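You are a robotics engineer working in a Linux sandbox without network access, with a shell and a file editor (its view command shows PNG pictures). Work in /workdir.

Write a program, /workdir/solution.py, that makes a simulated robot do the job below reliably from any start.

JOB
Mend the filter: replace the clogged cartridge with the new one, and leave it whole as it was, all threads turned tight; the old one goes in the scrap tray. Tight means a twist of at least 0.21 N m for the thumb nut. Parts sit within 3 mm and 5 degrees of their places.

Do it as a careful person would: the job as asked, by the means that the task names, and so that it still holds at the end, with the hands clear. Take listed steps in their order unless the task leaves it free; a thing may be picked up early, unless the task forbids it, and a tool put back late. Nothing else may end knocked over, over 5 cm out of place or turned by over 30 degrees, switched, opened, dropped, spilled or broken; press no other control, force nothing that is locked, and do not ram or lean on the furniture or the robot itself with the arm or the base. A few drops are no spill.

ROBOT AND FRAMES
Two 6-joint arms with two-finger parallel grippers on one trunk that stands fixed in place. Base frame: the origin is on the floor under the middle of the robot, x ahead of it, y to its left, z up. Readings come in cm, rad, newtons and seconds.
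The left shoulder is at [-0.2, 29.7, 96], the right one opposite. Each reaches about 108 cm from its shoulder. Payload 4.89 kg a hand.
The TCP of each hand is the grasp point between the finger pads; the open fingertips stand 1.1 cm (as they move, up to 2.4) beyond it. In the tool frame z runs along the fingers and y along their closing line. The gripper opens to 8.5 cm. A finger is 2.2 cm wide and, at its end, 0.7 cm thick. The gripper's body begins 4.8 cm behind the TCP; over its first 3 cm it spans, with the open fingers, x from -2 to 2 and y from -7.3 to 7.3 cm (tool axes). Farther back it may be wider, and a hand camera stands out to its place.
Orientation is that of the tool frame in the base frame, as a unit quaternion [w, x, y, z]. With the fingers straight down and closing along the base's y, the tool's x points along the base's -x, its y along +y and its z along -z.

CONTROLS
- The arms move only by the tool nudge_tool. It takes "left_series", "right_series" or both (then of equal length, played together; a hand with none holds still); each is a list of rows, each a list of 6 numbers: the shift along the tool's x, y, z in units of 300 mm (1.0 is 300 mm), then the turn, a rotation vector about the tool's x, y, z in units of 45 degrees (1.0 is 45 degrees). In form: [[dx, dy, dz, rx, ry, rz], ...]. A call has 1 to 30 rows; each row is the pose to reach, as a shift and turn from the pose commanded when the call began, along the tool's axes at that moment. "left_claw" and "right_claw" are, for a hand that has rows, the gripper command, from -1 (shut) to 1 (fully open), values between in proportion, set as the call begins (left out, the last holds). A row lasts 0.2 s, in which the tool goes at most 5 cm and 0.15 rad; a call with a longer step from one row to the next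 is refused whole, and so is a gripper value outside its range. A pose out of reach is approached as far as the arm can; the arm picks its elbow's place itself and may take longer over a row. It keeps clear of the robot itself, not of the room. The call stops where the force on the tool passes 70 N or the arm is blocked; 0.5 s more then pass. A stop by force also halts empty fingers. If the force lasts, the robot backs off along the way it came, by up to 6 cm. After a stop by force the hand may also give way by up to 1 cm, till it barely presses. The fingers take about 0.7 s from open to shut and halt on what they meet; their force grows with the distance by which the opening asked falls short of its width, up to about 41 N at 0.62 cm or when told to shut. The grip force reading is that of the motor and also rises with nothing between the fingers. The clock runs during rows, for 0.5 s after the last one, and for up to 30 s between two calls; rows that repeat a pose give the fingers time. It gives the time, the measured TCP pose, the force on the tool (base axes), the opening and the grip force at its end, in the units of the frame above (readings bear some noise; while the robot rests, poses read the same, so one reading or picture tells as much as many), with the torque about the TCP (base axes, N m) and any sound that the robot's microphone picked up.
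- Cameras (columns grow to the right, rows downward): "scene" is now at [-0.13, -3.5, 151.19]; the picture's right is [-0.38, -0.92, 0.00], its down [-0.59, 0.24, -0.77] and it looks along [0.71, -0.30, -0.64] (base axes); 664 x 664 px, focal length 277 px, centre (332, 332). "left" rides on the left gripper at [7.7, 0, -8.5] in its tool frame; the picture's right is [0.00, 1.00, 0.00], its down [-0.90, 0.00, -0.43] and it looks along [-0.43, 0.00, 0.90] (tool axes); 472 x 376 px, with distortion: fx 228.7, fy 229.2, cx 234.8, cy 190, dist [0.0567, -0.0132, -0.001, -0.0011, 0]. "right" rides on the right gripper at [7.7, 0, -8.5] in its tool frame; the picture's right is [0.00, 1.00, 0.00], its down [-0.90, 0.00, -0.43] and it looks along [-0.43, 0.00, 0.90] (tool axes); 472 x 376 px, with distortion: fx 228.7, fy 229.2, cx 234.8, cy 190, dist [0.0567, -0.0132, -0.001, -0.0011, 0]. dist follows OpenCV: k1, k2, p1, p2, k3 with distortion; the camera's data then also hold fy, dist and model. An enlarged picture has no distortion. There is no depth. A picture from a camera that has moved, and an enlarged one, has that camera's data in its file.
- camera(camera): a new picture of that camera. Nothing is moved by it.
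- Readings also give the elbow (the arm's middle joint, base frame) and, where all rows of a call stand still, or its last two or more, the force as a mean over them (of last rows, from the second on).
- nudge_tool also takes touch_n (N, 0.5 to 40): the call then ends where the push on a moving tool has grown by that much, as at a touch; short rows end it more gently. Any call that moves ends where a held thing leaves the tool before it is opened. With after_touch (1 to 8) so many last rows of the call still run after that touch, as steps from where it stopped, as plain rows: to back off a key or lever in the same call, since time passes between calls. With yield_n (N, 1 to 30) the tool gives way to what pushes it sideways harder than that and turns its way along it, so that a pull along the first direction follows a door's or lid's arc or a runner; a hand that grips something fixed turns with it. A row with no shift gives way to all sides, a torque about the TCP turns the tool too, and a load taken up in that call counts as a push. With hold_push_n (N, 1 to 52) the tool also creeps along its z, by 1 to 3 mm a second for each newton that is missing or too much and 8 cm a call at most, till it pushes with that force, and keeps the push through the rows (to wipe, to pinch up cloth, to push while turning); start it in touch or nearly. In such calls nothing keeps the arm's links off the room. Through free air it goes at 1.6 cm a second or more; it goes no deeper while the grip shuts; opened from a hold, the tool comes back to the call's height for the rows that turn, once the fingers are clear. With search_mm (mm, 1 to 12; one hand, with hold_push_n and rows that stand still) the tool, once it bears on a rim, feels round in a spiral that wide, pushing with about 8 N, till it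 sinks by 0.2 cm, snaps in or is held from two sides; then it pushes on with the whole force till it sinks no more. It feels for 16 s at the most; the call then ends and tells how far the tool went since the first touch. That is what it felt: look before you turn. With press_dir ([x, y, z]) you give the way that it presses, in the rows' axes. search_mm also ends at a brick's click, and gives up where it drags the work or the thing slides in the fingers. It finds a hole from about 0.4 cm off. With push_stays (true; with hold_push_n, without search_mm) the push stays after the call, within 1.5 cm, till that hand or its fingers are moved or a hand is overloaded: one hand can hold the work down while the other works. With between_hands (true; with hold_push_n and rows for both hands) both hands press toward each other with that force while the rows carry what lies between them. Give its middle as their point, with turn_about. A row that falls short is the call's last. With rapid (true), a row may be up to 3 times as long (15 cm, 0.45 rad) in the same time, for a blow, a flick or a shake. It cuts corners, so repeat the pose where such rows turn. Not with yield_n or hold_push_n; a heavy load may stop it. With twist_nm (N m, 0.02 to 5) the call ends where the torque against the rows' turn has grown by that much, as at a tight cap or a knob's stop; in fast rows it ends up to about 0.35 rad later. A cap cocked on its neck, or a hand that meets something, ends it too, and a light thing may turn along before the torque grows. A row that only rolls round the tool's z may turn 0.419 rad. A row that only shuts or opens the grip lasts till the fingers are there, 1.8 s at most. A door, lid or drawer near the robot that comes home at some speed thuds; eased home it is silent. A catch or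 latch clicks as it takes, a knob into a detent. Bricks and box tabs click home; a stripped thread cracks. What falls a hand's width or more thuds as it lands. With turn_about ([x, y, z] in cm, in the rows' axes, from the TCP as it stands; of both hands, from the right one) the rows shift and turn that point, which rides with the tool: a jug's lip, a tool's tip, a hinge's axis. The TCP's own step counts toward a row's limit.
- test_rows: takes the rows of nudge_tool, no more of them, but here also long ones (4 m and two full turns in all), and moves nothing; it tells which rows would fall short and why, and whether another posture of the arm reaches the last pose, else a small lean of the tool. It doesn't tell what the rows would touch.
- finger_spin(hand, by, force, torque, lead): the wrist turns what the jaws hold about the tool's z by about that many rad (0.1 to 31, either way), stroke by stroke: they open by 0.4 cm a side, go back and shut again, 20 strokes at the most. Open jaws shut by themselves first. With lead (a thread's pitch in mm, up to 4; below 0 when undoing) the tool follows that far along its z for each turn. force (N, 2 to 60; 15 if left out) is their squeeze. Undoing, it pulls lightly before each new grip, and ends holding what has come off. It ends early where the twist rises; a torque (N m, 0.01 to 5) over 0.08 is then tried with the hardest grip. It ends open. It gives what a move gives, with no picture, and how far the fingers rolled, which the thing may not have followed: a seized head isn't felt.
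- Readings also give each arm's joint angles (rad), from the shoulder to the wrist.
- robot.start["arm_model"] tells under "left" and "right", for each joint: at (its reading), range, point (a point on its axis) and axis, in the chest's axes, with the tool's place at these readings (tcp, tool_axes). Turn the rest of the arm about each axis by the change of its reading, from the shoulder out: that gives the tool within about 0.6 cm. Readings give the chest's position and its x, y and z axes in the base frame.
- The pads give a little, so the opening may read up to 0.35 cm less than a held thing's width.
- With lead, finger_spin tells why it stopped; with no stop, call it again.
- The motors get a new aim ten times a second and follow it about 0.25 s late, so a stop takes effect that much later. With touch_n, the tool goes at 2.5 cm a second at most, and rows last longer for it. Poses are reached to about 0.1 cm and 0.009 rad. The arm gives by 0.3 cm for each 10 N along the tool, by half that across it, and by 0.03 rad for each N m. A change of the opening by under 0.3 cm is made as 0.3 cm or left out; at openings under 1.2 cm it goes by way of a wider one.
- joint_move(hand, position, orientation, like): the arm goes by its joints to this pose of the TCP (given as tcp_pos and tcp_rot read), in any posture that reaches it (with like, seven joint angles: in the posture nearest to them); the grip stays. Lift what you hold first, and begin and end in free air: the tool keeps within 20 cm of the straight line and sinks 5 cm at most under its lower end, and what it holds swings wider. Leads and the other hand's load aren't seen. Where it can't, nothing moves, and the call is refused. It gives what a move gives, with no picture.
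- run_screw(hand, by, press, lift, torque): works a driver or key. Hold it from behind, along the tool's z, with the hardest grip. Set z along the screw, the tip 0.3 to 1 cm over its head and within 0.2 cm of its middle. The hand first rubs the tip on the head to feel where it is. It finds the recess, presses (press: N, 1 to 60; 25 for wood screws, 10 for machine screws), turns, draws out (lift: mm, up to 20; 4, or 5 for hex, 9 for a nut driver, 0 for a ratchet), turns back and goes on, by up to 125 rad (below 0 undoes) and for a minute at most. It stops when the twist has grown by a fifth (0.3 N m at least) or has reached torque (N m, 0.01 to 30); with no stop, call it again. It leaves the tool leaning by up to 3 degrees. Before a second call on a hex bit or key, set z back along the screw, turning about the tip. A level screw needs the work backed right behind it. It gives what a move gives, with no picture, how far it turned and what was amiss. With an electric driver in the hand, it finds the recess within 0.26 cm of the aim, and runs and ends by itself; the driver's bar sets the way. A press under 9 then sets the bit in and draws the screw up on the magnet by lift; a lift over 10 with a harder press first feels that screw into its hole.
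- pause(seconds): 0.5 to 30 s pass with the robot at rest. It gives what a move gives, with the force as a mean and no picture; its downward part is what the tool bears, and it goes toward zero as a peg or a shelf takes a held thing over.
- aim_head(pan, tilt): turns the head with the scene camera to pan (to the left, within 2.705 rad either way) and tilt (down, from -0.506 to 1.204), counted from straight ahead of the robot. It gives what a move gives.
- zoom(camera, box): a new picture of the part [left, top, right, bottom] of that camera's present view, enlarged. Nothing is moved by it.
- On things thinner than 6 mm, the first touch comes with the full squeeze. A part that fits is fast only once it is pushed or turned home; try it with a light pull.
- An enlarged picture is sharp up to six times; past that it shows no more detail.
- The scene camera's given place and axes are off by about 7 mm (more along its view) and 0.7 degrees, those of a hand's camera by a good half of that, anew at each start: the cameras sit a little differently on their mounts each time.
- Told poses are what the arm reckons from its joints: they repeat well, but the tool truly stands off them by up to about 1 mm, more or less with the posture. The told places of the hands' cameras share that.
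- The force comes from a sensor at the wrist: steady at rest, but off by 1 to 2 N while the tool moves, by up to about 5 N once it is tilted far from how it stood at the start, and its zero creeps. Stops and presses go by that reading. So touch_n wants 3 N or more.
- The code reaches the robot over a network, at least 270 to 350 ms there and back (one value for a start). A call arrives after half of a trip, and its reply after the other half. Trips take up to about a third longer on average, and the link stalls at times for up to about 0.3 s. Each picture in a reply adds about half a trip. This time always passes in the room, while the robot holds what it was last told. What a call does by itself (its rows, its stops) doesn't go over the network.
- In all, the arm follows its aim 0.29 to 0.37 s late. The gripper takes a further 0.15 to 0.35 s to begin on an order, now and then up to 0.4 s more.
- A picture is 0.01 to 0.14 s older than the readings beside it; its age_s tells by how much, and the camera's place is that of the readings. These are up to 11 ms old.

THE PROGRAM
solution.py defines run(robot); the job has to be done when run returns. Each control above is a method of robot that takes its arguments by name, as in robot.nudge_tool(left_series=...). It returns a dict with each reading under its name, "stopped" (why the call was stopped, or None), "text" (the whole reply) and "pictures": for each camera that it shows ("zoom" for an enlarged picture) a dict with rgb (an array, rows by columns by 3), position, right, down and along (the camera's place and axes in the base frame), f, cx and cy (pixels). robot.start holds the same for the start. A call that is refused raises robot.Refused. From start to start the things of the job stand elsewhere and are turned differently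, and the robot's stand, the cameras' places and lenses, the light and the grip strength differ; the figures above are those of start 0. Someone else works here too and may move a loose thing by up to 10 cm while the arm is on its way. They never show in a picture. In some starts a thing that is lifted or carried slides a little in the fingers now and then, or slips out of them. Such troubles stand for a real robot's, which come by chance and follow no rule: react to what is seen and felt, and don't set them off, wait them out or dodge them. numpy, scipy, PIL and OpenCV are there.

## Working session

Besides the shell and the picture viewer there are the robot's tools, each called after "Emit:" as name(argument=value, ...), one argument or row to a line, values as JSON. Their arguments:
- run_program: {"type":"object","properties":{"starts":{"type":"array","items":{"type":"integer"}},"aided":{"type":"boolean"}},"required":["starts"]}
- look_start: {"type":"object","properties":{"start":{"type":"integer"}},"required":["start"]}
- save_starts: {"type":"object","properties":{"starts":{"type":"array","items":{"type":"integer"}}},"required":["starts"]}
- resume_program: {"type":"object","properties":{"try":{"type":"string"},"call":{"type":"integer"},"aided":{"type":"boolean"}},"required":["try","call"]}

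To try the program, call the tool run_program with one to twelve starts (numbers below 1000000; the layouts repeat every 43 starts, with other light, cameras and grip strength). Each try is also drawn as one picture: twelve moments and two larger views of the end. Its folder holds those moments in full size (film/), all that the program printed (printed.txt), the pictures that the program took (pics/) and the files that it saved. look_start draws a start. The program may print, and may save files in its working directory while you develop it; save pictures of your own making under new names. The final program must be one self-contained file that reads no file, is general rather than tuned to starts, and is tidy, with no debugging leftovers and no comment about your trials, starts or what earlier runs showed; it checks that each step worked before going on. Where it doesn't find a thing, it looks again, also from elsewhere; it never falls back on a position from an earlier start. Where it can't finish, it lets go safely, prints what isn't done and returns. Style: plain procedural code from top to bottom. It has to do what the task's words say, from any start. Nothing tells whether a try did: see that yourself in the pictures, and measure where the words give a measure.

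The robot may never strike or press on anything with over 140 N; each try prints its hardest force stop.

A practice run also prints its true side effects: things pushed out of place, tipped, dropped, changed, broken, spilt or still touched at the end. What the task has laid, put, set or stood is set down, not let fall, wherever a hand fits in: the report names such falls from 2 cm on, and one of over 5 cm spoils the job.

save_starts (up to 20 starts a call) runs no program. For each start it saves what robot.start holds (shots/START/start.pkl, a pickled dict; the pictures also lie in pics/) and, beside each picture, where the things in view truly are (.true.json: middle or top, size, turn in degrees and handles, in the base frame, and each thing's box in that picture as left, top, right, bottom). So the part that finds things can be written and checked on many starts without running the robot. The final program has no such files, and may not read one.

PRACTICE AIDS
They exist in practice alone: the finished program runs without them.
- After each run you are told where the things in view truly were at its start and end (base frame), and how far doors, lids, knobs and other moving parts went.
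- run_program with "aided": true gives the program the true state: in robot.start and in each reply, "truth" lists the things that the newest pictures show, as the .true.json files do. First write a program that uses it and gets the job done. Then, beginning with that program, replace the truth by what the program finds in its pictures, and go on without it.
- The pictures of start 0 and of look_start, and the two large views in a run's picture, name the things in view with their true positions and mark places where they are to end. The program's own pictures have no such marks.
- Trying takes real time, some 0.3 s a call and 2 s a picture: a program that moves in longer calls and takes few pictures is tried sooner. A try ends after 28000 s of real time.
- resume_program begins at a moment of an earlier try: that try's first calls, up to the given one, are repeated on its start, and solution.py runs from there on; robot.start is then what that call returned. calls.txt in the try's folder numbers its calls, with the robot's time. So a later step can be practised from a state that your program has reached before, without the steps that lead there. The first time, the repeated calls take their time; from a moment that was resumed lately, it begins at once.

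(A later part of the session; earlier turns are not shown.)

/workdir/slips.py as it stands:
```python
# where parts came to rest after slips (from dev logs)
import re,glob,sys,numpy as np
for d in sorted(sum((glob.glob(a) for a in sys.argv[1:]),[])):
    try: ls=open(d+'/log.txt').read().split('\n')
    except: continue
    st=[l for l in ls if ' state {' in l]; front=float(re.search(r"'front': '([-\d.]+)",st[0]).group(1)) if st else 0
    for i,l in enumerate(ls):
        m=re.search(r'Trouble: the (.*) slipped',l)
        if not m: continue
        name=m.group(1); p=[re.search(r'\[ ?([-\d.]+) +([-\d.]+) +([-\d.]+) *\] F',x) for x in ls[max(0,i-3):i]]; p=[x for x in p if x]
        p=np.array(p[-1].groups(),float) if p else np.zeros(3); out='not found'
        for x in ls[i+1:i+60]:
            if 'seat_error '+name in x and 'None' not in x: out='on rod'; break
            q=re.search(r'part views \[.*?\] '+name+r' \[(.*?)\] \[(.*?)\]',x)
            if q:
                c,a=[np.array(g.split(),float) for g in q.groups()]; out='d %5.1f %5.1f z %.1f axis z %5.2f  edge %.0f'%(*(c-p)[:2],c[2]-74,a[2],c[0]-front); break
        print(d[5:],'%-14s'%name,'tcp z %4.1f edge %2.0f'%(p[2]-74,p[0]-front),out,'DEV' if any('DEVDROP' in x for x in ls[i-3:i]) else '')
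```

```bash
cd /workdir && ls && cat build.sh && cat dev.py && wc -l src/*.py && python slips.py 'runs/030_*'
```

```text
__pycache__
build.sh
cal.pkl
dev.py
dp.py
dv.py
ed.py
layouts.pkl
lib0.py
lib1.py
mc.sh
mont.py
mv.sh
off.py
pics
prof.py
runs
shots
slips.py
solution.py
src
src_v1
src_v2
src_v3
start0
summ.py
t1.py
t10.py
t2.py
t3.py
t4.py
t5.py
t6.py
t7.py
t8.py
t9.py
tile.py
tr.sh
v
vs.py
cd /workdir; cat src/*.py > solution.py; if [ "$1" = dev ]; then cat dev.py >> solution.py; fi; python -m py_compile solution.py && wc -l solution.py


# ---- dev logging
import pickle, time, functools
np.set_printoptions(precision=2, suppress=True, linewidth=200)
DROPS, DROP_CM, SEED = 3, 70, 0
DEV = Record(depth=0, views=[], truth={}, n=0)
TRUE = {'thumb nut': 'thumb nut', 'bowl': 'filter bowl', 'seal ring': 'seal ring', 'old cartridge': 'clogged cartridge', 'new cartridge': 'new cartridge'}
def _short(a):
    if isinstance(a, np.ndarray): return np.array2string(a) if a.size <= 6 else 'arr'
    if isinstance(a, float): return '%.2f' % a
    if isinstance(a, (tuple, list)): return '(' + ','.join(_short(x) for x in a[:4]) + ')' if len(a) < 8 else '[%d]' % len(a)
    if isinstance(a, Record): return '{' + ' '.join(k + '=' + _short(v) for k, v in vars(a).items()) + '}' if not hasattr(a, 'tones') else 'view%d' % a.n
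    return str(a)[:60]
_print = print; _LOG = open('log.txt', 'w')
def _log(*a): _print('%6.1f' % S.reply['clock'], ' ' * DEV.depth, *a, flush=True, file=_LOG)
def print(*a): _print(*a); _log('PRINT', *a)
def _trace(name, before=True):
    f = globals()[name]
    def g(*a, **k):
        t = time.process_time()
        if before: _log('>', name, *[_short(x) for x in a])
        DEV.depth += before
        try: r = f(*a, **k)
        finally: DEV.depth -= before
        if not before or r is not None: _log('=', name, *([_short(x) for x in a if isinstance(x, str)] if not before else []), _short(r), '%.1fs' % (time.process_time() - t))
        return r
    globals()[name] = g
for _n in 'survey calibrate refind_filter look_closely push_out make_room search find_tray take locate lift set_down transfer stand_ready unscrew lower_onto_rod mount final_twist tighten back_off withdraw'.split(): _trace(_n)
for _n in 'fit_mount seat_error plan_transfer plan_push fit_box'.split(): _trace(_n, False)
_fit_rims = fit_rims
def fit_rims(views, shape, top, axis, *a, **k):
    r = _fit_rims(views, shape, top, axis, *a, **k)
    DEV.share = r[2]
    for v in views: DEV.views[v.n]['fits'].append((vars(shape), r[0], r[1], r[2]))
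    return r
_make_view = make_view
def make_view(p):
    v = _make_view(p); v.n = len(DEV.views)
    DEV.views.append(dict(pic={k: x for k, x in p.items() if k != 'rgb'}, png=cv2.imencode('.png', p['rgb'])[1], fits=[], clock=S.reply['clock'], tool=tool_pose(), opening=opening_now(),
        state={k: (dict(x) if k in ('poses', 'places') else list(x) if k == 'stack' else Record(**vars(x)) if k == 'held' and x else x) for k, x in vars(S).items() if k not in ('robot', 'reply', 'random')}, truth=dict(DEV.last)))
    return v
def _true(name):
    t = DEV.last.get(name)
    return 'true %s tilt %s' % (t['centre'], t['tilt']) if t else ''
_check_hold = check_hold
def check_hold():
    a, b = S.held.top.copy(), S.held.axis.copy()
    try: return _check_hold()
    finally:
        p, R = tool_pose()
        _log('hold view%d' % (len(DEV.views) - 1), S.held.name, S.held.top, 'd', S.held.top - a, 'tilt', np.degrees(S.held.axis[:2]), 'd%.1f' % np.degrees(angle_between(b, S.held.axis)), 'share %.2f w %.2f' % (DEV.share, opening_now()), p + R @ (S.held.top - S.held.axis * PARTS[S.held.name].height / 2), _true(TRUE[S.held.name]))
_fit_filter = fit_filter
def fit_filter(view, reach):
    a = S.foot; r = _fit_filter(view, reach)
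    _log('filter view%d' % view.n, r, S.foot, 'd', (S.foot - a)[:2], 'share %.2f' % DEV.share, _true('filter base')); return r
_fit_part = fit_part
def fit_part(views, name):
    r = _fit_part(views, name)
    fits = sorted((f[3] for f in DEV.views[views[0].n]['fits']), reverse=True)
    _log('part views', [v.n for v in views], name, r and r[0] - r[1] * PARTS[name].height / 2, r and r[1], np.array(fits[:5]), _true(TRUE[name])); return r
_move = move
def move(position, axes, step=4.0, hand='right', opening=None, touch=None):
    if S.held is not None and not touch: _log('carry', position, axes[:, 2])
    d = np.linalg.norm(position - tool_pose()[0])
    if DROPS and S.held is not None and not touch and d > 2 and DEV.drops < DROPS and DEV.rng.random() < d / DROP_CM * (2 if max(position[2], tool_pose()[0][2]) > 88 else .5):
        DEV.drops += 1; poses = poses_between(tool_pose(), (position, axes), 0.8); k = DEV.rng.integers(len(poses))
        held = S.held; _move(*poses[max(0, k - 4)], step); S.held = None
        p0, R0 = tool_pose(); ps = poses_between((p0, R0), poses[min(len(poses) - 1, k + 4)], step)
        _send([[*(p - p0) @ R0, *Rotation.from_matrix(R0.T @ r).as_rotvec()] for p, r in ps] + [], 'right', held.width + 1.0)
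        _log('DEVDROP', held.name, tool_pose()[0] - S.foot); set_opening(0); S.held = held; lose_hold()
    return _move(position, axes, step, hand, opening, touch)
_send = send
def send(rows, hand='right', opening=None, **k):
    try: return _send(rows, hand, opening, **k)
    finally:
        r = S.reply
        if r['stopped'] or k or 'sound' in r['text'] or 'thud' in r['text'] or DEV.verbose:
            extra = [l.replace('(right hand): ','')[:60] for l in r['text'].split('\n') if not l.startswith(('left_', 'right_', 'chest', 'head', 'clock', 'right joints', 'left joints'))]
            _log('send', len(rows), k, tool_pose()[0], 'F', force_now(), 'Tz', r['right_wrist_torque'][2], 'w', opening_now(), extra or '')
DEV.verbose = False
DEV.twist = None
_roll_hand = roll_hand
def roll_hand(angle, sink=0.0, **k):
    r = _roll_hand(angle, sink, **k)
    if angle == 0.04 or 'twist_nm' in k:
        t = {x['name']: x.get('yaw') for x in S.reply.get('truth', []) if 'centre' in x}
        _log('TW', angle, S.reply['right_wrist_torque'][2], S.reply['right_joint angles'][6], t.get('thumb nut'), t.get('filter base'), opening_now())
    return r
class _Robot:
    def __init__(self, r): self.r = r
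    def __getattr__(self, n):
        f = getattr(self.r, n)
        if n != 'zoom': return f
        def g(**k):
            r = f(**k); DEV.last = {t['name']: t for t in r.get('truth', []) if 'centre' in t}; return r
        return g
_run = run
def run(robot):
    DEV.last = {}; DEV.drops = 0; DEV.rng = np.random.default_rng(int(robot.start['pictures']['right']['rgb'].sum()) + SEED)
    try: _run(_Robot(robot))
    finally:
        _log('state', {k: _short(getattr(S, k)) for k in ('bench', 'front', 'end', 'leaflet', 'tray', 'board', 'base_yaw', 'mount')}, 'cpu %.0f' % time.process_time())
        pickle.dump(DEV.views, open('views.pkl', 'wb'))
  150 src/a_head.py
  172 src/c_edges.py
   23 src/d_cal.py
  269 src/e_colour.py
  325 src/f_room.py
  151 src/g_move.py
  199 src/h_find.py
  390 src/i_task.py
 1679 total
030_start134 thumb nut      tcp z -74.0 edge -71 d  82.9 -28.2 z 1.0 axis z  1.00  edge 12 DEV
030_start134 bowl           tcp z -74.0 edge -71 d  89.5 -31.1 z 4.8 axis z -0.75  edge 19 DEV
030_start134 bowl           tcp z -74.0 edge -71 d  88.6 -27.4 z 3.2 axis z -0.00  edge 18 DEV
030_start135 thumb nut      tcp z -74.0 edge -61 d  72.7 -20.1 z 2.1 axis z  1.00  edge 12 DEV
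030_start135 thumb nut      tcp z -74.0 edge -61 d  74.3 -29.0 z 1.0 axis z  1.00  edge 13 DEV
030_start135 bowl           tcp z -74.0 edge -61 not found DEV
030_start136 thumb nut      tcp z -74.0 edge -76 d  85.7 -21.1 z 2.7 axis z -0.01  edge 10 DEV
030_start136 bowl           tcp z 19.7 edge 11 not found DEV
030_start137 new cartridge  tcp z -74.0 edge -66 d  71.5 -53.5 z 3.4 axis z  1.00  edge 6 DEV
030_start137 bowl           tcp z -74.0 edge -66 d  79.1  -2.6 z 5.2 axis z  1.00  edge 13 DEV
030_start137 seal ring      tcp z -74.0 edge -66 d  84.6 -33.2 z 0.8 axis z  1.00  edge 19 DEV
030_start137 new cartridge  tcp z  9.7 edge  6 d   0.4   0.6 z 3.4 axis z  1.00  edge 6 
030_start138 thumb nut      tcp z -74.0 edge -66 d  78.3  -2.3 z 0.9 axis z -1.00  edge 12 DEV
030_start138 new cartridge  tcp z 24.0 edge 11 not found DEV
030_start139 bowl           tcp z -74.0 edge -71 not found DEV
030_start140 thumb nut      tcp z -74.0 edge -66 d  87.8  -4.7 z 1.6 axis z  0.00  edge 22 DEV
030_start140 old cartridge  tcp z -74.0 edge -66 d  80.5 -10.1 z 3.4 axis z  0.35  edge 15 DEV
030_start140 new cartridge  tcp z -74.0 edge -66 d  76.8 -40.2 z 3.3 axis z  1.00  edge 11 DEV
030_start141 thumb nut      tcp z -74.0 edge -71 d  83.6 -24.3 z 1.0 axis z  1.00  edge 13 DEV
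030_start141 bowl           tcp z -74.0 edge -71 d  72.1 -32.2 z 3.3 axis z  0.01  edge 1 DEV
030_start141 seal ring      tcp z -74.0 edge -71 d  77.4  11.1 z 0.8 axis z  1.00  edge 7 DEV
030_start142 bowl           tcp z 28.0 edge 12 not found 
030_start143 bowl           tcp z -74.0 edge -71 d  85.0 -31.3 z 5.1 axis z  1.00  edge 14 DEV
030_start143 old cartridge  tcp z -74.0 edge -71 d  86.4  -1.0 z 2.5 axis z  0.00  edge 16 DEV
030_start143 new cartridge  tcp z -74.0 edge -71 d  82.3 -55.5 z 3.4 axis z  1.00  edge 12 DEV
```

```bash
cd /workdir && cat src/i_task.py
```

```text
# ---------------------------------------------------------------- taking and setting down

def approach(position, axes):
    """The last centimetres to a pose, in stages so that each takes out the error of the one before."""
    for back in (0.8, 0.0):
        if move(position - back * axes[:, 2], axes, 0.45, touch=6):
            shift(-3 * axes[:, 2])
            raise Trouble('the fingers met something on the way in')
    if np.linalg.norm(tool_pose()[0] - position) > 0.08:
        move(position, axes)


def close_on(name, width):
    set_opening(0)
    if abs(opening_now() - width + 0.1) > 0.45:
        set_opening(width + 2)
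        raise Trouble(f'the fingers did not close on the {name}')


def is_on_rod(name):
    return flat_distance(middle_of(name, *pose_of(name)), S.foot) < 2


def take(hand):
    """Checks that the part is still there, grips it and lifts it clear."""
    name = hand.grip.name
    part, (top, axis), on_rod = PARTS[name], pose_of(name), is_on_rod(name)
    position, axes = hand_pose(hand.grip, top, axis, hand.spin)
    back = max(4.0, (S.bench + ROD_TOP + 3.5 - position[2]) / -axes[2, 2] if on_rod else 0)
    travel(within_reach(position - back * axes[:, 2], axes), axes, hand.opening)
    view = look(top - axis * part.height * 0.3, 4.5 + 0.1 * part.height)
    if name in S.stack:
        if not fit_filter(view, 0.8):
            refind_filter()
            raise Trouble('the filter has moved')
        top, axis = pose_of(name)
    else:
        forget(name)
        view.things = round_things(name)
        guesses = top, top + best_shift([view], part, top, axis, grid(*np.eye(3)[:2], 0.8, 0.08))
        fits = [fit_rims([view], part, guess, axis, [0.15, 0.15, 0.04, 0.015, 0.015, 0.015]) for guess in guesses]
        top, axis, share = max(fits, key=lambda fit: fit[2])
        if share < share_needed() - 0.06:
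            raise Trouble(f'the {name} is no longer where it was')
    approach(*hand_pose(hand.grip, top, axis, hand.spin))
    close_on(name, hand.grip.width)
    lift(hand.grip, S.bench + ROD_TOP + 1.5 - lowest_point(name, top, axis) if on_rod else 2.5)


def lift(grip, height):
    """Lifts what the fingers have closed on, and puts it back if it is caught."""
    S.held, start = Record(**vars(grip)), tool_pose()
    if grip.name in S.stack:
        S.stack.remove(grip.name)
    if shift(max(height, 1) * UP, 0.5, touch=12):
        move(*start, 0.5, touch=6)
        let_go()
        raise Trouble(f'the {grip.name} is caught on something')


def let_go():
    grip, S.held = S.held, None
    position, axes = tool_pose()
    S.places[grip.name] = position + axes @ grip.top
    set_opening(grip.width + 1.1)


def set_down(landings):
    """Lowers the held part onto the best of the landings until it rests there, and lets go."""
    name = S.held.name
    check_hold()
    landing = best_landing(S.held, landings)
    if landing is None:
        raise Trouble(f'there is no place for the {name}')
    position, axes = hand_pose(S.held, landing.top, landing.axis, landing.hand.spin)
    raised = lowest_point(name, landing.top, landing.axis) > S.bench + 0.4
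    travel(position + (4.2 if raised else 2.3) * UP, axes)
    measured = check_hold()
    position, axes = hand_pose(S.held, landing.top, landing.axis, landing.hand.spin)
    early = move(position + 0.6 * UP, axes, 0.4, touch=4)
    touched = early or any(move(position - depth * UP, axes, 0.12, touch=3.5) for depth in (1.1, 2.6))
    if early and measured or not touched:
        S.blocked_spots.append(landing.top)
        shift(3 * UP)
        raise Trouble(f'the {name} did not meet the bench where it should')
    let_go()
    if abs(landing.axis[2]) == 1:
        S.poses[name] = right_way_up(name, np.append(S.places[name][:2], landing.top[2] - HOVER), landing.axis)
    set_opening(landing.hand.opening)
    shift(-4 * axes[:, 2])


def push_out(position, axes, stroke):
    """Pushes a part along the bench with the shut fingers."""
    set_opening(0)
    travel(within_reach(position - 4 * axes[:, 2], axes), axes)
    forget_round(position, 15)
    approach(position, axes)
    shift(stroke, 0.3, touch=8)
    move(tool_pose()[0] - 0.5 * unit(stroke) - 4 * axes[:, 2], axes, 0.5, touch=15)


def in_tray(name):
    top, axis = pose_of(name)
    inside = max(box_gaps(middle_of(name, top, axis)[None], TRAY_SIZE, *S.tray)[:2]) < -2
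    return inside and lowest_point(name, top, axis) < S.bench + 0.8


def make_room(name):
    """Moves a neighbour away, or else pushes the part out, or else takes the top part off the filter."""
    place = middle_of(name, *pose_of(name))
    for other in sorted(S.poses, key=lambda other: flat_distance(S.poses[other][0], place)):
        if other != name and flat_distance(S.poses[other][0], place) < 14:
            landings = bench_landings(other, place)
            hand = plan_transfer(other, landings)
            if hand is not None:
                take(hand)
                return set_down(landings)
    if name in S.poses:
        push = plan_push(name)
        if push is not None:
            return push_out(*push)
        if S.stack and flat_distance(place, S.foot) < 16:
            upper = S.stack[-1]
            return unscrew() if upper == 'thumb nut' else transfer(upper, bench_landings(upper, place))
        forget(name)
    raise Trouble(f'the hand cannot get at the {name}')


def transfer(name, landings):
    """Moves the part to the best of the landings, or first makes room for the hand."""
    if S.held is None:
        hand = plan_transfer(name, landings)
        if hand is None:
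            return make_room(name)
        take(hand)
    set_down(landings if S.held.name == name else bench_landings(S.held.name))


def stand_ready(name):
    """Sees to it that the part stands on the bench where a hand from above can take it."""
    for _ in range(7):
        locate_parts()
        if name in S.poses and S.poses[name][1][2] > 0.9 and not is_on_rod(name) and straight_hand(name) is not None:
            return
        transfer(name, bench_landings(name))
    raise Trouble(f'the {name} could not be stood up')


# ---------------------------------------------------------------- the steps of the job

def reach_for_nut(roll):
    """Brings the open fingers round the nut on the rod, with the wrist at that roll."""
    if not fit_filter(look_at_filter('thumb nut'), 1.5):
        refind_filter()
        raise Trouble('the filter has moved')
    position = pose_of('thumb nut')[0] + 0.9 * UP
    roll_hand(roll - S.reply['right_joint angles'][6], opening=5.0)
    approach(position, swing(tool_pose()[1][:, 2], -UP) @ tool_pose()[1])


def unscrew():
    """Undoes the nut stroke by stroke until a light pull lifts it, and keeps it in the fingers."""
    name, stroke = 'thumb nut', 5.6
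    reach_for_nut(stroke / 2)
    for _ in range(16):
        close_on(name, 3.2)
        rise = min(LEAD * stroke / (2 * np.pi), THREAD_LENGTH + 0.1 - S.nut_rise)
        if roll_hand(-stroke, -rise):
            raise Trouble('the hand was stopped while undoing the nut')
        S.nut_rise += rise
        if S.nut_rise > THREAD_LENGTH - 0.2:
            before = force_now()[2]
            roll_hand(0, -0.3)
            if force_now()[2] > before - 2.5:
                return lift(straight_grip(name), 2.0)
            roll_hand(0, 0.3)
        set_opening(4.0)
        roll_hand(stroke)
    raise Trouble('the nut does not come off')


def remove_nut():
    locate_parts()
    if 'thumb nut' in S.stack:
        unscrew()
    stand_ready('thumb nut')


def scrap_old_cartridge():
    name = 'old cartridge'
    for _ in range(6):
        locate_parts()
        if name in S.poses and S.tray is not None and in_tray(name):
            return
        find_tray()
        floor = np.append(S.tray[:2], S.bench + 0.4)
        spots = [floor, floor + 1.2 * unit((S.shoulder - floor) * [1, 1, 0])]
        transfer(name, landings_on(name, spots) + landings_on(name, free_spots(name), 22))
        if name in S.poses:
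            forget(name)
    raise Trouble('the old cartridge did not get into the tray')


def check_straight_hold():
    grip = S.held
    if not check_hold() or grip.axis[2] > -np.cos(0.25) or abs(grip.top[0]) > 0.9 or not -0.5 < grip.top[2] < 1.7:
        raise Trouble(f'the {grip.name} has slid in the fingers')


def lower_onto_rod():
    """Brings the held part over the rod, lowers it to its seat by feel and lets go."""
    name, S.nut_rise = S.held.name, THREAD_LENGTH
    seat, entry = seat_height(name), ROD_TOP + PARTS[name].height

    def over(height, side=0.0):
        return hand_pose(S.held, S.foot + [0, side, height], UP)

    def height_now():
        position, axes = tool_pose()
        return (position + axes @ S.held.top)[2] - S.bench

    position, axes = over(entry + 1.8, np.copysign(9, tool_pose()[0][1] - S.foot[1]))
    travel(within_reach(position, axes), axes)
    if not fit_filter(look(S.foot + 9 * UP, 8), 1.5):
        refind_filter()
        raise Trouble('the filter has moved')
    check_straight_hold()
    move(*over(entry + 1.5), 2.0)
    check_straight_hold()
    stages = [entry + 0.9, entry + 0.3] + [ROD_TOP + 2.7, ROD_TOP + 2.1] * (name == 'bowl') + [seat + 0.8] * (name != 'thumb nut')
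    touched = any(move(*over(height), 0.3, touch=5) for height in stages)
    for touch in (4, 7, 10):
        if touched:
            shift(np.clip(0.015 * force_now() * [1, 1, 0], -0.1, 0.1))
        touched = shift((seat - 0.6 - height_now()) * UP, 0.12, touch=touch)
        if height_now() < seat + 0.3:
            break
    else:
        check_hold()
    error = height_now() - seat
    if error > 0.3 or not touched:
        shift((entry + 1.5 - height_now()) * UP, 0.5, touch=15)
        raise Trouble(f'the {name} stopped {error:.1f} cm over its seat')
    let_go()
    S.stack.append(name)
    shift(max(3, S.bench + ROD_TOP + 3.5 - tool_pose()[0][2]) * UP)


def check_seat(name):
    view = look_at_filter(name)
    fit_filter(view, 0.8)
    error = seat_error(view, name)
    if error is None or error > 0.25 + THREAD_LENGTH * (name == 'thumb nut'):
        S.stack.remove(name)
        raise Trouble(f'the {name} is not seated')


def mount(name):
    """Puts the part on the rod, after any that belong under it, and checks by eye that each sits there."""
    for _ in range(8):
        locate_parts()
        if name in S.stack:
            return
        due = ASSEMBLY[len(S.stack)]
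        stand_ready(due)
        if due == ASSEMBLY[len(S.stack)]:
            take(straight_hand(due))
            lower_onto_rod()
            check_seat(due)
    raise Trouble(f'the {name} did not get onto the rod')


def final_twist():
    """Turns the nut on in small steps. Returns the twist that it bore, as a median since readings chatter."""
    set_opening(4.0)
    roll_hand(-1.0 - S.reply['right_joint angles'][6])
    zero = S.reply['right_wrist_torque'][2]
    close_on('thumb nut', 3.2)
    twists, borne = [0.0] * 4, 0.0
    while len(twists) < 36 and borne < 0.27:
        roll_hand(0.04)
        twists.append(S.reply['right_wrist_torque'][2] - zero)
        borne = max(borne, np.median(twists[-5:]))
    return borne


def tighten():
    """Runs the nut down stroke by stroke, turns it tight and checks by eye that it is down."""
    name, stroke, twist = 'thumb nut', 5.6, 0.0
    mount(name)
    reach_for_nut(-stroke / 2)
    for _ in range(14):
        close_on(name, 3.2)
        sink = min(LEAD * stroke / (2 * np.pi), S.nut_rise)
        stopped = roll_hand(stroke, sink, twist_nm=0.12)
        S.nut_rise -= sink
        if stopped:
            twist = final_twist()
        set_opening(4.0)
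        if twist > 0.24:
            break
        roll_hand(-stroke / 2 - S.reply['right_joint angles'][6])
    set_opening(6.0)
    shift(4 * UP)
    error = seat_error(look_at_filter(name), name)
    if error is None:
        S.stack.remove(name)
        raise Trouble('the nut is not on the rod')
    S.nut_rise = max(error, 0)
    if twist <= 0.24 or error > 0.25:
        raise Trouble(f'the nut stands {error:.1f} cm high at a twist of {twist:.2f} N m')
    print(f'The thumb nut is tight at {twist:.2f} N m.')


def back_off():
    """Opens the empty hand a little and takes it up and clear."""
    if S.held is None and S.leaflet is not None:
        set_opening(min(opening_now() + 1.2, 8.5))
        position, axes = tool_pose()
        if position[2] < S.bench + ROD_TOP + 3:
            shift(-3.5 * axes[:, 2], 0.5, touch=15)


def persist(step, *arguments):
    """Does a step, and starts it again after a trouble, each time with more variety in views and grips."""
    for tries in range(TRIES):
        S.tries = tries
        try:
            if tries:
                back_off()
            return step(*arguments)
        except Trouble as trouble:
            if tries == TRIES - 1:
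                raise
            print(f'Trouble: {trouble}; trying again.')


def clear_hands():
    """Raises both hands, and takes the left one aside."""
    for hand in ('left', 'right'):
        position, axes = tool_pose(hand)
        move(np.append(position[:2], max(position[2], S.bench + 40)), axes, hand=hand)
    move(np.array([48, 42, S.bench + 44]), DOWN, hand='left')


def withdraw():
    """Sets down what is still in the fingers and takes the hand away from the work."""
    if S.held is not None:
        set_down(bench_landings(S.held.name))
    if S.leaflet is not None:
        back_off()
        travel(within_reach(np.array([S.front - 4, S.foot[1] - 15, S.bench + 36]), DOWN), DOWN, 8.5)


def run(robot):
    S.robot, S.reply = robot, robot.start
    picture, (position, axes) = robot.start['pictures']['right'], tool_pose()
    S.camera = Record(eye=(np.array(picture['position']) - position) @ axes, f=picture['f'], size=picture['rgb'].shape[1::-1],
                      axes=np.array([picture['right'], picture['down'], picture['along']]) @ axes,
                      middle=np.array([picture['cx'], picture['cy']]))
    S.shoulder = np.array(robot.start['chest position']) + robot.start['arm_model']['right']['point'][0]
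    S.mount, S.bench, S.base_yaw, S.nut_rise = np.zeros(6), 74.0, 0.0, 0.0
    S.foot = S.front = S.end = S.leaflet = S.tray = S.board = S.held = None
    S.stack = ['old cartridge'] + ASSEMBLY[1:]
    S.poses, S.places, S.blocked_spots, S.random = {}, {}, [], np.random.default_rng(0)
    steps = [('clear the view', clear_hands),
             ('survey the bench', survey),
             ('stand the new cartridge ready', stand_ready, 'new cartridge'),
             ('take off the thumb nut', remove_nut),
             ('take off the bowl', stand_ready, 'bowl'),
             ('take off the seal ring', stand_ready, 'seal ring'),
             ('put the old cartridge in the tray', scrap_old_cartridge),
             ('fit the new cartridge', mount, 'new cartridge'),
             ('fit the seal ring', mount, 'seal ring'),
             ('fit the bowl', mount, 'bowl'),
             ('fit and tighten the thumb nut', tighten),
             ('see that the old cartridge is still in the tray', scrap_old_cartridge)]
    for number, (_, step, *arguments) in enumerate(steps):
        try:
            persist(step, *arguments)
        except Trouble as trouble:
            print(f'Giving up: {trouble}. Not done: ' + '; '.join(left[0] for left in steps[number:]) + '.')
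            break
    else:
        print('The filter is mended.')
    try:
        persist(withdraw)
    except Trouble as trouble:
        print(f'The hand could not withdraw: {trouble}.')
```

```bash
cd /workdir && for s in 134 135 137; do echo == $s; grep ' TW ' runs/030_start$s/log.txt | awk '{print $1,$3,$4,$5,$6,$7,$8}' | tail -32; done
```

```text
== 134
724.9 5.6 0.0 2.801 -34.0 -126.0 3.19
737.9 5.6 0.0 2.8 6.0 -126.0 3.17
750.0 5.6 0.01 2.803 45.0 -126.0 3.12
762.6 5.6 0.0 2.798 84.0 -126.0 3.19
775.1 5.6 -0.03 2.805 123.0 -126.0 3.17
787.7 5.6 -0.02 2.8 163.0 -126.0 3.08
799.0 5.6 0.01 1.559 -73.0 -126.0 3.17
807.2 0.04 0.04 -0.965 -71.0 -126.0 3.08
808.7 0.04 0.06 -0.922 -74.0 -126.0 3.08
810.2 0.04 0.06 -0.888 -76.0 -126.0 3.08
811.8 0.04 0.03 -0.845 -78.0 -126.0 3.08
813.3 0.04 0.12 -0.805 -80.0 -126.0 3.08
814.9 0.04 0.13 -0.766 -83.0 -126.0 3.08
816.4 0.04 0.13 -0.724 -85.0 -126.0 3.08
818.0 0.04 0.19 -0.688 -87.0 -126.0 3.08
819.5 0.04 0.19 -0.648 -89.0 -126.0 3.08
821.0 0.04 0.24 -0.609 -91.0 -126.0 3.08
822.6 0.04 0.27 -0.571 -93.0 -126.0 3.08
824.1 0.04 0.28 -0.532 -95.0 -126.0 3.08
825.6 0.04 0.27 -0.496 -96.0 -126.0 3.12
== 135
1067.1 5.6 -0.02 2.798 -29.0 -57.0 3.2
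1080.2 5.6 0.03 2.805 10.0 -57.0 3.17
1092.7 5.6 -0.03 2.8 49.0 -57.0 3.14
1105.2 5.6 0.02 2.798 88.0 -57.0 3.2
1118.0 5.6 -0.04 2.8 128.0 -57.0 3.17
1130.4 5.6 -0.03 2.798 167.0 -57.0 3.07
1141.9 5.6 -0.25 1.442 -85.0 -57.0 3.07
1150.4 0.04 0.28 -0.974 -86.0 -57.0 3.2
1151.9 0.04 0.28 -0.935 -88.0 -57.0 3.2
1153.5 0.04 0.32 -0.895 -89.0 -57.0 3.2
== 137
630.9 5.6 -0.01 2.8 175.0 -142.0 3.2
644.3 5.6 0.0 2.805 -145.0 -142.0 3.08
656.8 5.6 0.01 2.805 -107.0 -142.0 3.15
669.6 5.6 0.0 2.8 -68.0 -142.0 3.2
682.1 5.6 0.01 2.8 -26.0 -142.0 3.12
694.6 5.6 0.0 2.803 12.0 -142.0 3.15
706.3 5.6 -0.04 1.559 136.0 -142.0 3.08
714.5 0.04 0.03 -0.965 135.0 -142.0 3.12
716.1 0.04 0.03 -0.929 133.0 -142.0 3.12
717.6 0.04 0.05 -0.883 130.0 -142.0 3.12
719.1 0.04 0.08 -0.846 128.0 -142.0 3.12
720.7 0.04 0.08 -0.806 126.0 -142.0 3.12
722.3 0.04 0.09 -0.763 123.0 -142.0 3.12
723.8 0.04 0.19 -0.73 121.0 -142.0 3.12
725.3 0.04 0.14 -0.689 119.0 -142.0 3.12
726.9 0.04 0.14 -0.651 117.0 -142.0 3.12
728.4 0.04 0.33 -0.611 114.0 -142.0 3.12
730.0 0.04 0.2 -0.574 112.0 -142.0 3.12
731.6 0.04 0.37 -0.534 110.0 -142.0 3.12
733.1 0.04 0.4 -0.497 109.0 -142.0 3.12
```

```bash
cd /workdir && cat src/a_head.py src/g_move.py
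```

```text
"""Replaces the clogged cartridge of the coolant filter. Lengths are in cm, angles in rad."""
from types import SimpleNamespace as Record

import cv2
import numpy as np
from scipy.optimize import least_squares
from scipy.spatial.transform import Rotation

UP = np.array([0.0, 0.0, 1.0])
DOWN = np.diag([-1.0, 1.0, -1.0])

# Every part is round. Its pose is the middle of its top face and its axis. Solids are (radius, lower z,
# upper z) and rims are (radius, z), with z counted from the top face. seat is the height of that face over
# the bench when the part is in the filter. A hold is (depth under the top face, width there); the first
# is the one for a hand that comes straight down on the part. A hollow (radius, upper z) is open below.
CARTRIDGE = dict(height=6.6, seat=10.6, two_sided=True, holds=[(depth, 4.8) for depth in (0.8, 1.5, 3.3, 5.1, 5.8)],
                 solids=[(2.25, -6.6, 0), (2.4, -0.48, -0.06), (2.4, -6.54, -6.12)],
                 rims=[(2.35, 0), (2.4, -0.06), (2.4, -0.48), (1.11, 0),
                       (2.35, -6.6), (2.4, -6.54), (2.4, -6.12), (1.11, -6.6)])
PARTS = {
    'thumb nut': Record(colour='brass', height=1.8, seat=15.9, two_sided=False,
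                        holds=[(depth, 3.2) for depth in (0.6, 0.1, 1.1, 1.6)],
                        solids=[(1.53, -1.2, 0), (1.6, -1.2, -0.07), (0.85, -1.8, -1.2)],
                        rims=[(1.54, 0), (1.6, -0.07), (0.52, 0), (1.6, -1.2), (0.85, -1.8), (0.5, -1.8)]),
    'bowl': Record(colour='blue', height=10.1, seat=14.1, two_sided=False,
                   holds=[(0.4, 3.2), (-0.1, 3.2), (3.0, 6.4), (5.8, 6.4), (8.5, 6.4)],
                   solids=[(1.53, -1.5, 0), (1.6, -1.5, -0.07), (3.13, -2.0, -1.45), (3.2, -10.1, -1.52)],
                   rims=[(1.53, 0), (1.6, -0.07), (0.53, 0), (3.14, -1.45), (3.2, -1.52), (3.2, -1.9), (3.2, -8.5),
                         (3.2, -10.1), (2.97, -10.1), (2.97, -8.5), (2.97, -1.9), (0.53, -1.9)], hollow=(2.98, -1.89)),
    'seal ring': Record(colour='red', height=1.4, seat=12.0, two_sided=True,
                        holds=[(depth, 3.8) for depth in (0.25, -0.2, 0.7, 1.15, 1.6)],
                        solids=[(1.83, -1.4, 0), (1.9, -1.33, -0.07)],
                        rims=[(1.83, 0), (1.9, -0.07), (0.53, 0), (1.9, -1.33), (1.83, -1.4), (0.53, -1.4)]),
    'old cartridge': Record(colour='dark', **CARTRIDGE),
    'new cartridge': Record(colour='white', **CARTRIDGE),
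}
ASSEMBLY = ['new cartridge', 'seal ring', 'bowl', 'thumb nut']
# The bare base, with z counted from the bench.
BASE = Record(solids=[(4.08, 0, 4.0), (0.4, 4.0, 15.15)], rims=[(4.08, 4.8), (3.39, 4.8), (0.27, 15.3)])
FITTINGS = Record(solids=[(1.15, -6.8, 6.8)], height=2.4)
ROD_TOP = 15.3
LEAD = 0.125
THREAD_LENGTH = 0.7
PLATE_SIZE = np.array([13.0, 10.0, 1.1])
BENCH_DEPTH, BENCH_LENGTH = 40, 126
TRAY_SIZE = np.array([13.0, 11.0, 3.5])
BOARD_SIZE = np.array([10.0, 10.0, 1.2])
LEAFLET_SIZE = np.array([19.3, 42.0, 26.5])
HOVER = 0.2
TRIES = 10

S = Record()


class Trouble(Exception):
    """A step could not be done."""


# ---------------------------------------------------------------- geometry

def unit(v):
    return v / np.linalg.norm(v)


def turn(vector):
    return Rotation.from_rotvec(vector).as_matrix()


def angle_between(a, b):
    return np.arctan2(np.linalg.norm(np.cross(a, b)), a @ b)


def swing(a, b):
    """The shortest rotation that takes the direction a to the direction b."""
    normal = np.cross(a, b)
    if np.linalg.norm(normal) < 1e-9:
        return np.eye(3) if a @ b > 0 else turn(np.pi * unit(np.cross(a, [0.6, 0.8, 0.1])))
    return turn(unit(normal) * angle_between(a, b))


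def heading(angle):
    return np.array([np.cos(angle), np.sin(angle), 0.0])


def flat_distance(a, b):
    return np.linalg.norm((a - b)[..., :2], axis=-1)


def circle(radius, z, count):
    angles = np.arange(count) * 2 * np.pi / count
    return np.stack([radius * np.cos(angles), radius * np.sin(angles), np.full(count, z)], 1)


def outline(shape):
    """Points whose convex hull is the shape."""
    return np.vstack([circle(r, z, 24) for r, low, high in shape.solids for z in (low, high)])


def placed(points, top, axis):
    return points @ swing(UP, axis).T + top


def box_corners(size, x, y, yaw):
    corners = np.array([[i, j, k] for i in (-0.5, 0.5) for j in (-0.5, 0.5) for k in (0, 1)]) * size
    return corners @ turn(yaw * UP).T + [x, y, S.bench]


def seat_height(name):
    return PARTS[name].seat + (S.nut_rise if name == 'thumb nut' else 0)


def filter_shape(stack):
    """The base with these parts on it, as one shape with z counted from the bench."""
    solids, rims = list(BASE.solids), list(BASE.rims)
    for name in stack:
        part, seat = PARTS[name], seat_height(name)
        solids += [(r, low + seat, high + seat) for r, low, high in part.solids]
        rims += [(r, z + seat) for r, z in part.rims]
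    return Record(solids=solids, rims=rims)


def pose_of(name):
    return (S.foot + seat_height(name) * UP, UP) if name in S.stack else S.poses[name]


def middle_of(name, top, axis):
    return top - axis * PARTS[name].height / 2


def round_things(skip):
    """The round things on the bench but for one part, each as its solids and its pose."""
    stack = [name for name in S.stack if name != skip]
    return [([(4.1, 0, 4.8)] + filter_shape(stack).solids[1:], S.foot, UP),
            (FITTINGS.solids, S.foot + FITTINGS.height * UP, heading(S.base_yaw)),
            *((PARTS[name].solids, *pose) for name, pose in S.poses.items() if name != skip)]


def lowest_point(name, top, axis):
    return placed(outline(PARTS[name]), top, axis)[:, 2].min()


def right_way_up(name, top, axis):
    """The same pose, told from the upper end if the part's two ends are alike."""
    part = PARTS[name]
    return (top - part.height * axis, -axis) if part.two_sided and axis[2] < 0 else (top, axis)


DIRECTIONS = circle(1, 0, 24)[:, :2]


# ---------------------------------------------------------------- moving and looking

def tool_pose(hand='right'):
    w, x, y, z = S.reply[hand + '_tcp_rot']
    return np.array(S.reply[hand + '_tcp_pos'], float), Rotation.from_quat([x, y, z, w]).as_matrix()


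def opening_now():
    return S.reply['right_grip_width']


def force_now():
    return np.array(S.reply.get('right_mean force', S.reply['right_force']), float)


def send(rows, hand='right', opening=None, **limits):
    """Plays rows of shifts (cm) and turns (rad). Returns why they stopped, or None."""
    scaled = (np.array(rows, float) / ([30] * 3 + [np.pi / 4] * 3)).tolist()
    if opening is not None:
        limits[hand + '_claw'] = float(np.clip(opening / 8.5 * 2 - 1, -1, 1))
    try:
        S.reply = S.robot.nudge_tool(**{hand + '_series': scaled}, **limits)
    except S.robot.Refused as refusal:
        raise Trouble(f'a move was refused ({refusal})')
    if S.held is not None and (opening_now() < S.held.width - 0.9 or 'held thing left' in (S.reply['stopped'] or '')):
        lose_hold()
    return S.reply['stopped']


def forget(name):
    S.places[name] = middle_of(name, *S.poses.pop(name))


def forget_round(place, radius):
    """Forgets the poses of the parts near the place, since they may have been knocked."""
    for name in [name for name, (top, _) in S.poses.items() if flat_distance(top, place) < radius]:
        forget(name)


def lose_hold():
    name, S.held = S.held.name, None
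    S.places[name] = np.append(tool_pose()[0][:2], S.bench)
    forget_round(S.places[name], 20)
    raise Trouble(f'the {name} slipped out of the fingers')


def move(position, axes, step=4.0, hand='right', opening=None, touch=None):
    """Goes straight to the pose. With touch it may end there, and tells whether it did."""
    start = tool_pose(hand)
    if touch:
        step = max(step, np.linalg.norm(position - start[0]) / 19.5)
    poses = poses_between(start, (position, axes), step)
    for first in range(0, len(poses), 20):
        origin, frame = poses[first - 1] if first else start
        rows = [[*(p - origin) @ frame, *Rotation.from_matrix(frame.T @ r).as_rotvec()] for p, r in poses[first:first + 20]]
        rows += rows[-1:] * 2 * (first + 20 >= len(poses))
        stopped = send(rows, hand, opening, **({'touch_n': touch} if touch else {}))
        if stopped and not touch:
            raise Trouble(f'the arm was stopped ({stopped})')
        if stopped:
            return True
    return False


def shift(offset, step=2.0, touch=None):
    position, axes = tool_pose()
    return move(position + offset, axes, step, touch=touch)


def set_opening(opening):
    send([[0] * 6] * 3, opening=opening)


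def roll_hand(angle, sink=0.0, **limits):
    """Rolls the hand about its own axis and lets it sink along it."""
    count = int(abs(angle) / 0.4) + 1
    rows = [[0, 0, sink * k / count, 0, 0, angle * k / count] for k in range(1, count + 1)]
    return send(rows + rows[-1:] * 2, **limits)


def ways_between(start, end):
    """The straight way, and ways that run level at some height and reach each end from above or below."""
    ends, ways = (start, end), [[start, end]]
    span = flat_distance(start[0], end[0])
    toward = (end[0] - start[0]) * [1, 1, 0] / max(span, 1e-6)
    low, high = sorted(position[2] for position, _ in ends)
    for height in np.arange(low, high + 33, 2):
        for aside in [step for step in (9, 12, 15) if step < span] if height < high - 1 else [0]:
            for back in (0, -4, 4, 8, 14, 20):
                legs = []
                for (position, axes), inward in zip(ends, (toward, -toward)):
                    points = [position + aside * inward] if position[2] > height + 1 else []
                    x, y, _ = (points or [position])[0]
                    points.append(within_reach(np.array([x - back, y, height]), axes))
                    legs.append([(point, axes) for point in points if np.linalg.norm(point - position) > 0.5])
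                ways.append([start] + legs[0] + legs[1][::-1] + [end])
    return ways


def way_cost(way):
    """A way's length. A load makes it dearer the higher it runs and the nearer to the bench's edge."""
    points = np.array([position for position, _ in way])
    x, _, z = (points[1:] + points[:-1]).T / 2
    weights = 1 if S.held is None else 1 + (z - points[:, 2].min()) / 4 + np.maximum(0, S.front + 10 - x) / 2
    return np.sum(np.linalg.norm(np.diff(points, axis=0), axis=1) * weights + 4)


def travel(position, axes, opening=None):
    """Goes to the pose by a way that keeps the hand and its load clear of everything known."""
    start, end = tool_pose(), (position, axes)
    width = max(opening or 0, opening_now())
    load = None if S.held is None else placed(outline(PARTS[S.held.name])[::2], S.held.top, S.held.axis)
    need = min(1.2, room([start, end], width, load=load).min() - 0.2)
    best, limit = None, np.inf
    for cost, way in sorted(((way_cost(way), way) for way in ways_between(start, end)), key=lambda item: item[0]):
        if cost >= limit:
            break
        poses = [pose for a, b in zip(way, way[1:]) for pose in poses_between(a, b, 1.5)]
        gaps = room(poses, width, load=load)
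        cost += 10 * np.sum(np.maximum(0, 2 - gaps))
        if cost < limit and gaps.min() >= need and min(spare_reach(*pose) for pose in poses) > 0.2:
            best, limit = way, cost
    if best is None:
        raise Trouble('there is no clear way for the hand')
    for pose in best[1:]:
        move(*pose, 4.0 if S.held is None else 2.5, opening=opening)


def look(point=None, size=None, at_load=False):
    """A picture from the right hand, enlarged to about that many cm round the point."""
    position, axes = tool_pose()
    whole = np.array(S.camera.size, float)
    centre, half = whole / 2, whole / 2
    if point is not None:
        seen = S.camera.axes @ ((point - position) @ axes - S.camera.eye)
        half = np.clip(size * S.camera.f / max(seen[2], 1), 32, half[1]) * whole / whole[1]
        centre = np.clip(S.camera.f * seen[:2] / max(seen[2], 1) + S.camera.middle, half, whole - half)
    box = [int(round(value)) for value in (*(centre - half), *(centre + half))]
    view = make_view(S.robot.zoom(camera='right', box=box)['pictures']['zoom'])
    for piece in finger_pieces(opening_now()):
        paint(view.blind, view, piece @ axes.T + position)
    if S.held is not None and not at_load:
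        paint(view.blind, view, placed(outline(PARTS[S.held.name]) * 1.05, S.held.top, S.held.axis) @ axes.T + position)
    return view


def look_from(position, point=None, size=None, axes=DOWN):
    travel(within_reach(np.array(position, float), axes), axes, 8.5 if S.held is None else None)
    return look(point, size)
```

```bash
cd /workdir && for s in 140 141 143; do echo == $s; grep ' TW ' runs/030_start$s/log.txt | awk '{print $1,$3,$4,$5,$6,$7,$8}' | tail -18 | grep -v ' 5.6 .* 2\.[78]' ; done; cat runs/030_start134/printed.txt | tail -5
```

```text
== 140
908.8 5.6 -0.06 1.56 -72.0 -99.0 3.08
917.0 0.04 0.16 -0.97 -73.0 -99.0 3.11
918.5 0.04 0.13 -0.929 -76.0 -99.0 3.11
920.1 0.04 0.2 -0.887 -78.0 -99.0 3.11
921.8 0.04 0.24 -0.848 -80.0 -99.0 3.11
923.3 0.04 0.19 -0.812 -83.0 -99.0 3.11
925.0 0.04 0.28 -0.771 -85.0 -99.0 3.11
926.6 0.04 0.28 -0.735 -87.0 -99.0 3.11
928.2 0.04 0.37 -0.695 -89.0 -99.0 3.11
929.8 0.04 0.49 -0.654 -91.0 -99.0 3.17
931.5 0.04 0.52 -0.618 -92.0 -99.0 3.17
== 141
699.2 5.6 -0.05 1.574 -70.0 -132.0 3.17
707.9 0.04 0.09 -0.963 -69.0 -132.0 3.07
709.5 0.04 0.11 -0.925 -71.0 -132.0 3.07
711.1 0.04 0.11 -0.885 -73.0 -132.0 3.07
712.7 0.04 0.13 -0.848 -75.0 -132.0 3.07
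714.4 0.04 0.18 -0.806 -78.0 -132.0 3.07
716.0 0.04 0.17 -0.766 -80.0 -132.0 3.07
717.6 0.04 0.21 -0.726 -82.0 -132.0 3.07
719.2 0.04 0.2 -0.686 -84.0 -132.0 3.07
720.8 0.04 0.28 -0.648 -86.0 -132.0 3.07
722.4 0.04 0.23 -0.609 -88.0 -132.0 3.07
724.1 0.04 0.26 -0.572 -90.0 -132.0 3.07
725.8 0.04 0.42 -0.539 -92.0 -132.0 3.07
727.3 0.04 0.47 -0.496 -93.0 -132.0 3.07
729.0 0.04 0.54 -0.459 -95.0 -132.0 3.14
== 143
784.7 5.6 -0.31 1.517 174.0 -66.0 3.08
793.0 0.04 0.38 -0.972 173.0 -66.0 3.17
794.5 0.04 0.43 -0.935 171.0 -66.0 3.17
796.1 0.04 0.39 -0.895 171.0 -66.0 3.17
Trouble: the thumb nut slipped out of the fingers; trying again.
Trouble: the bowl slipped out of the fingers; trying again.
Trouble: the bowl slipped out of the fingers; trying again.
The thumb nut is tight at 0.28 N m.
The filter is mended.
```

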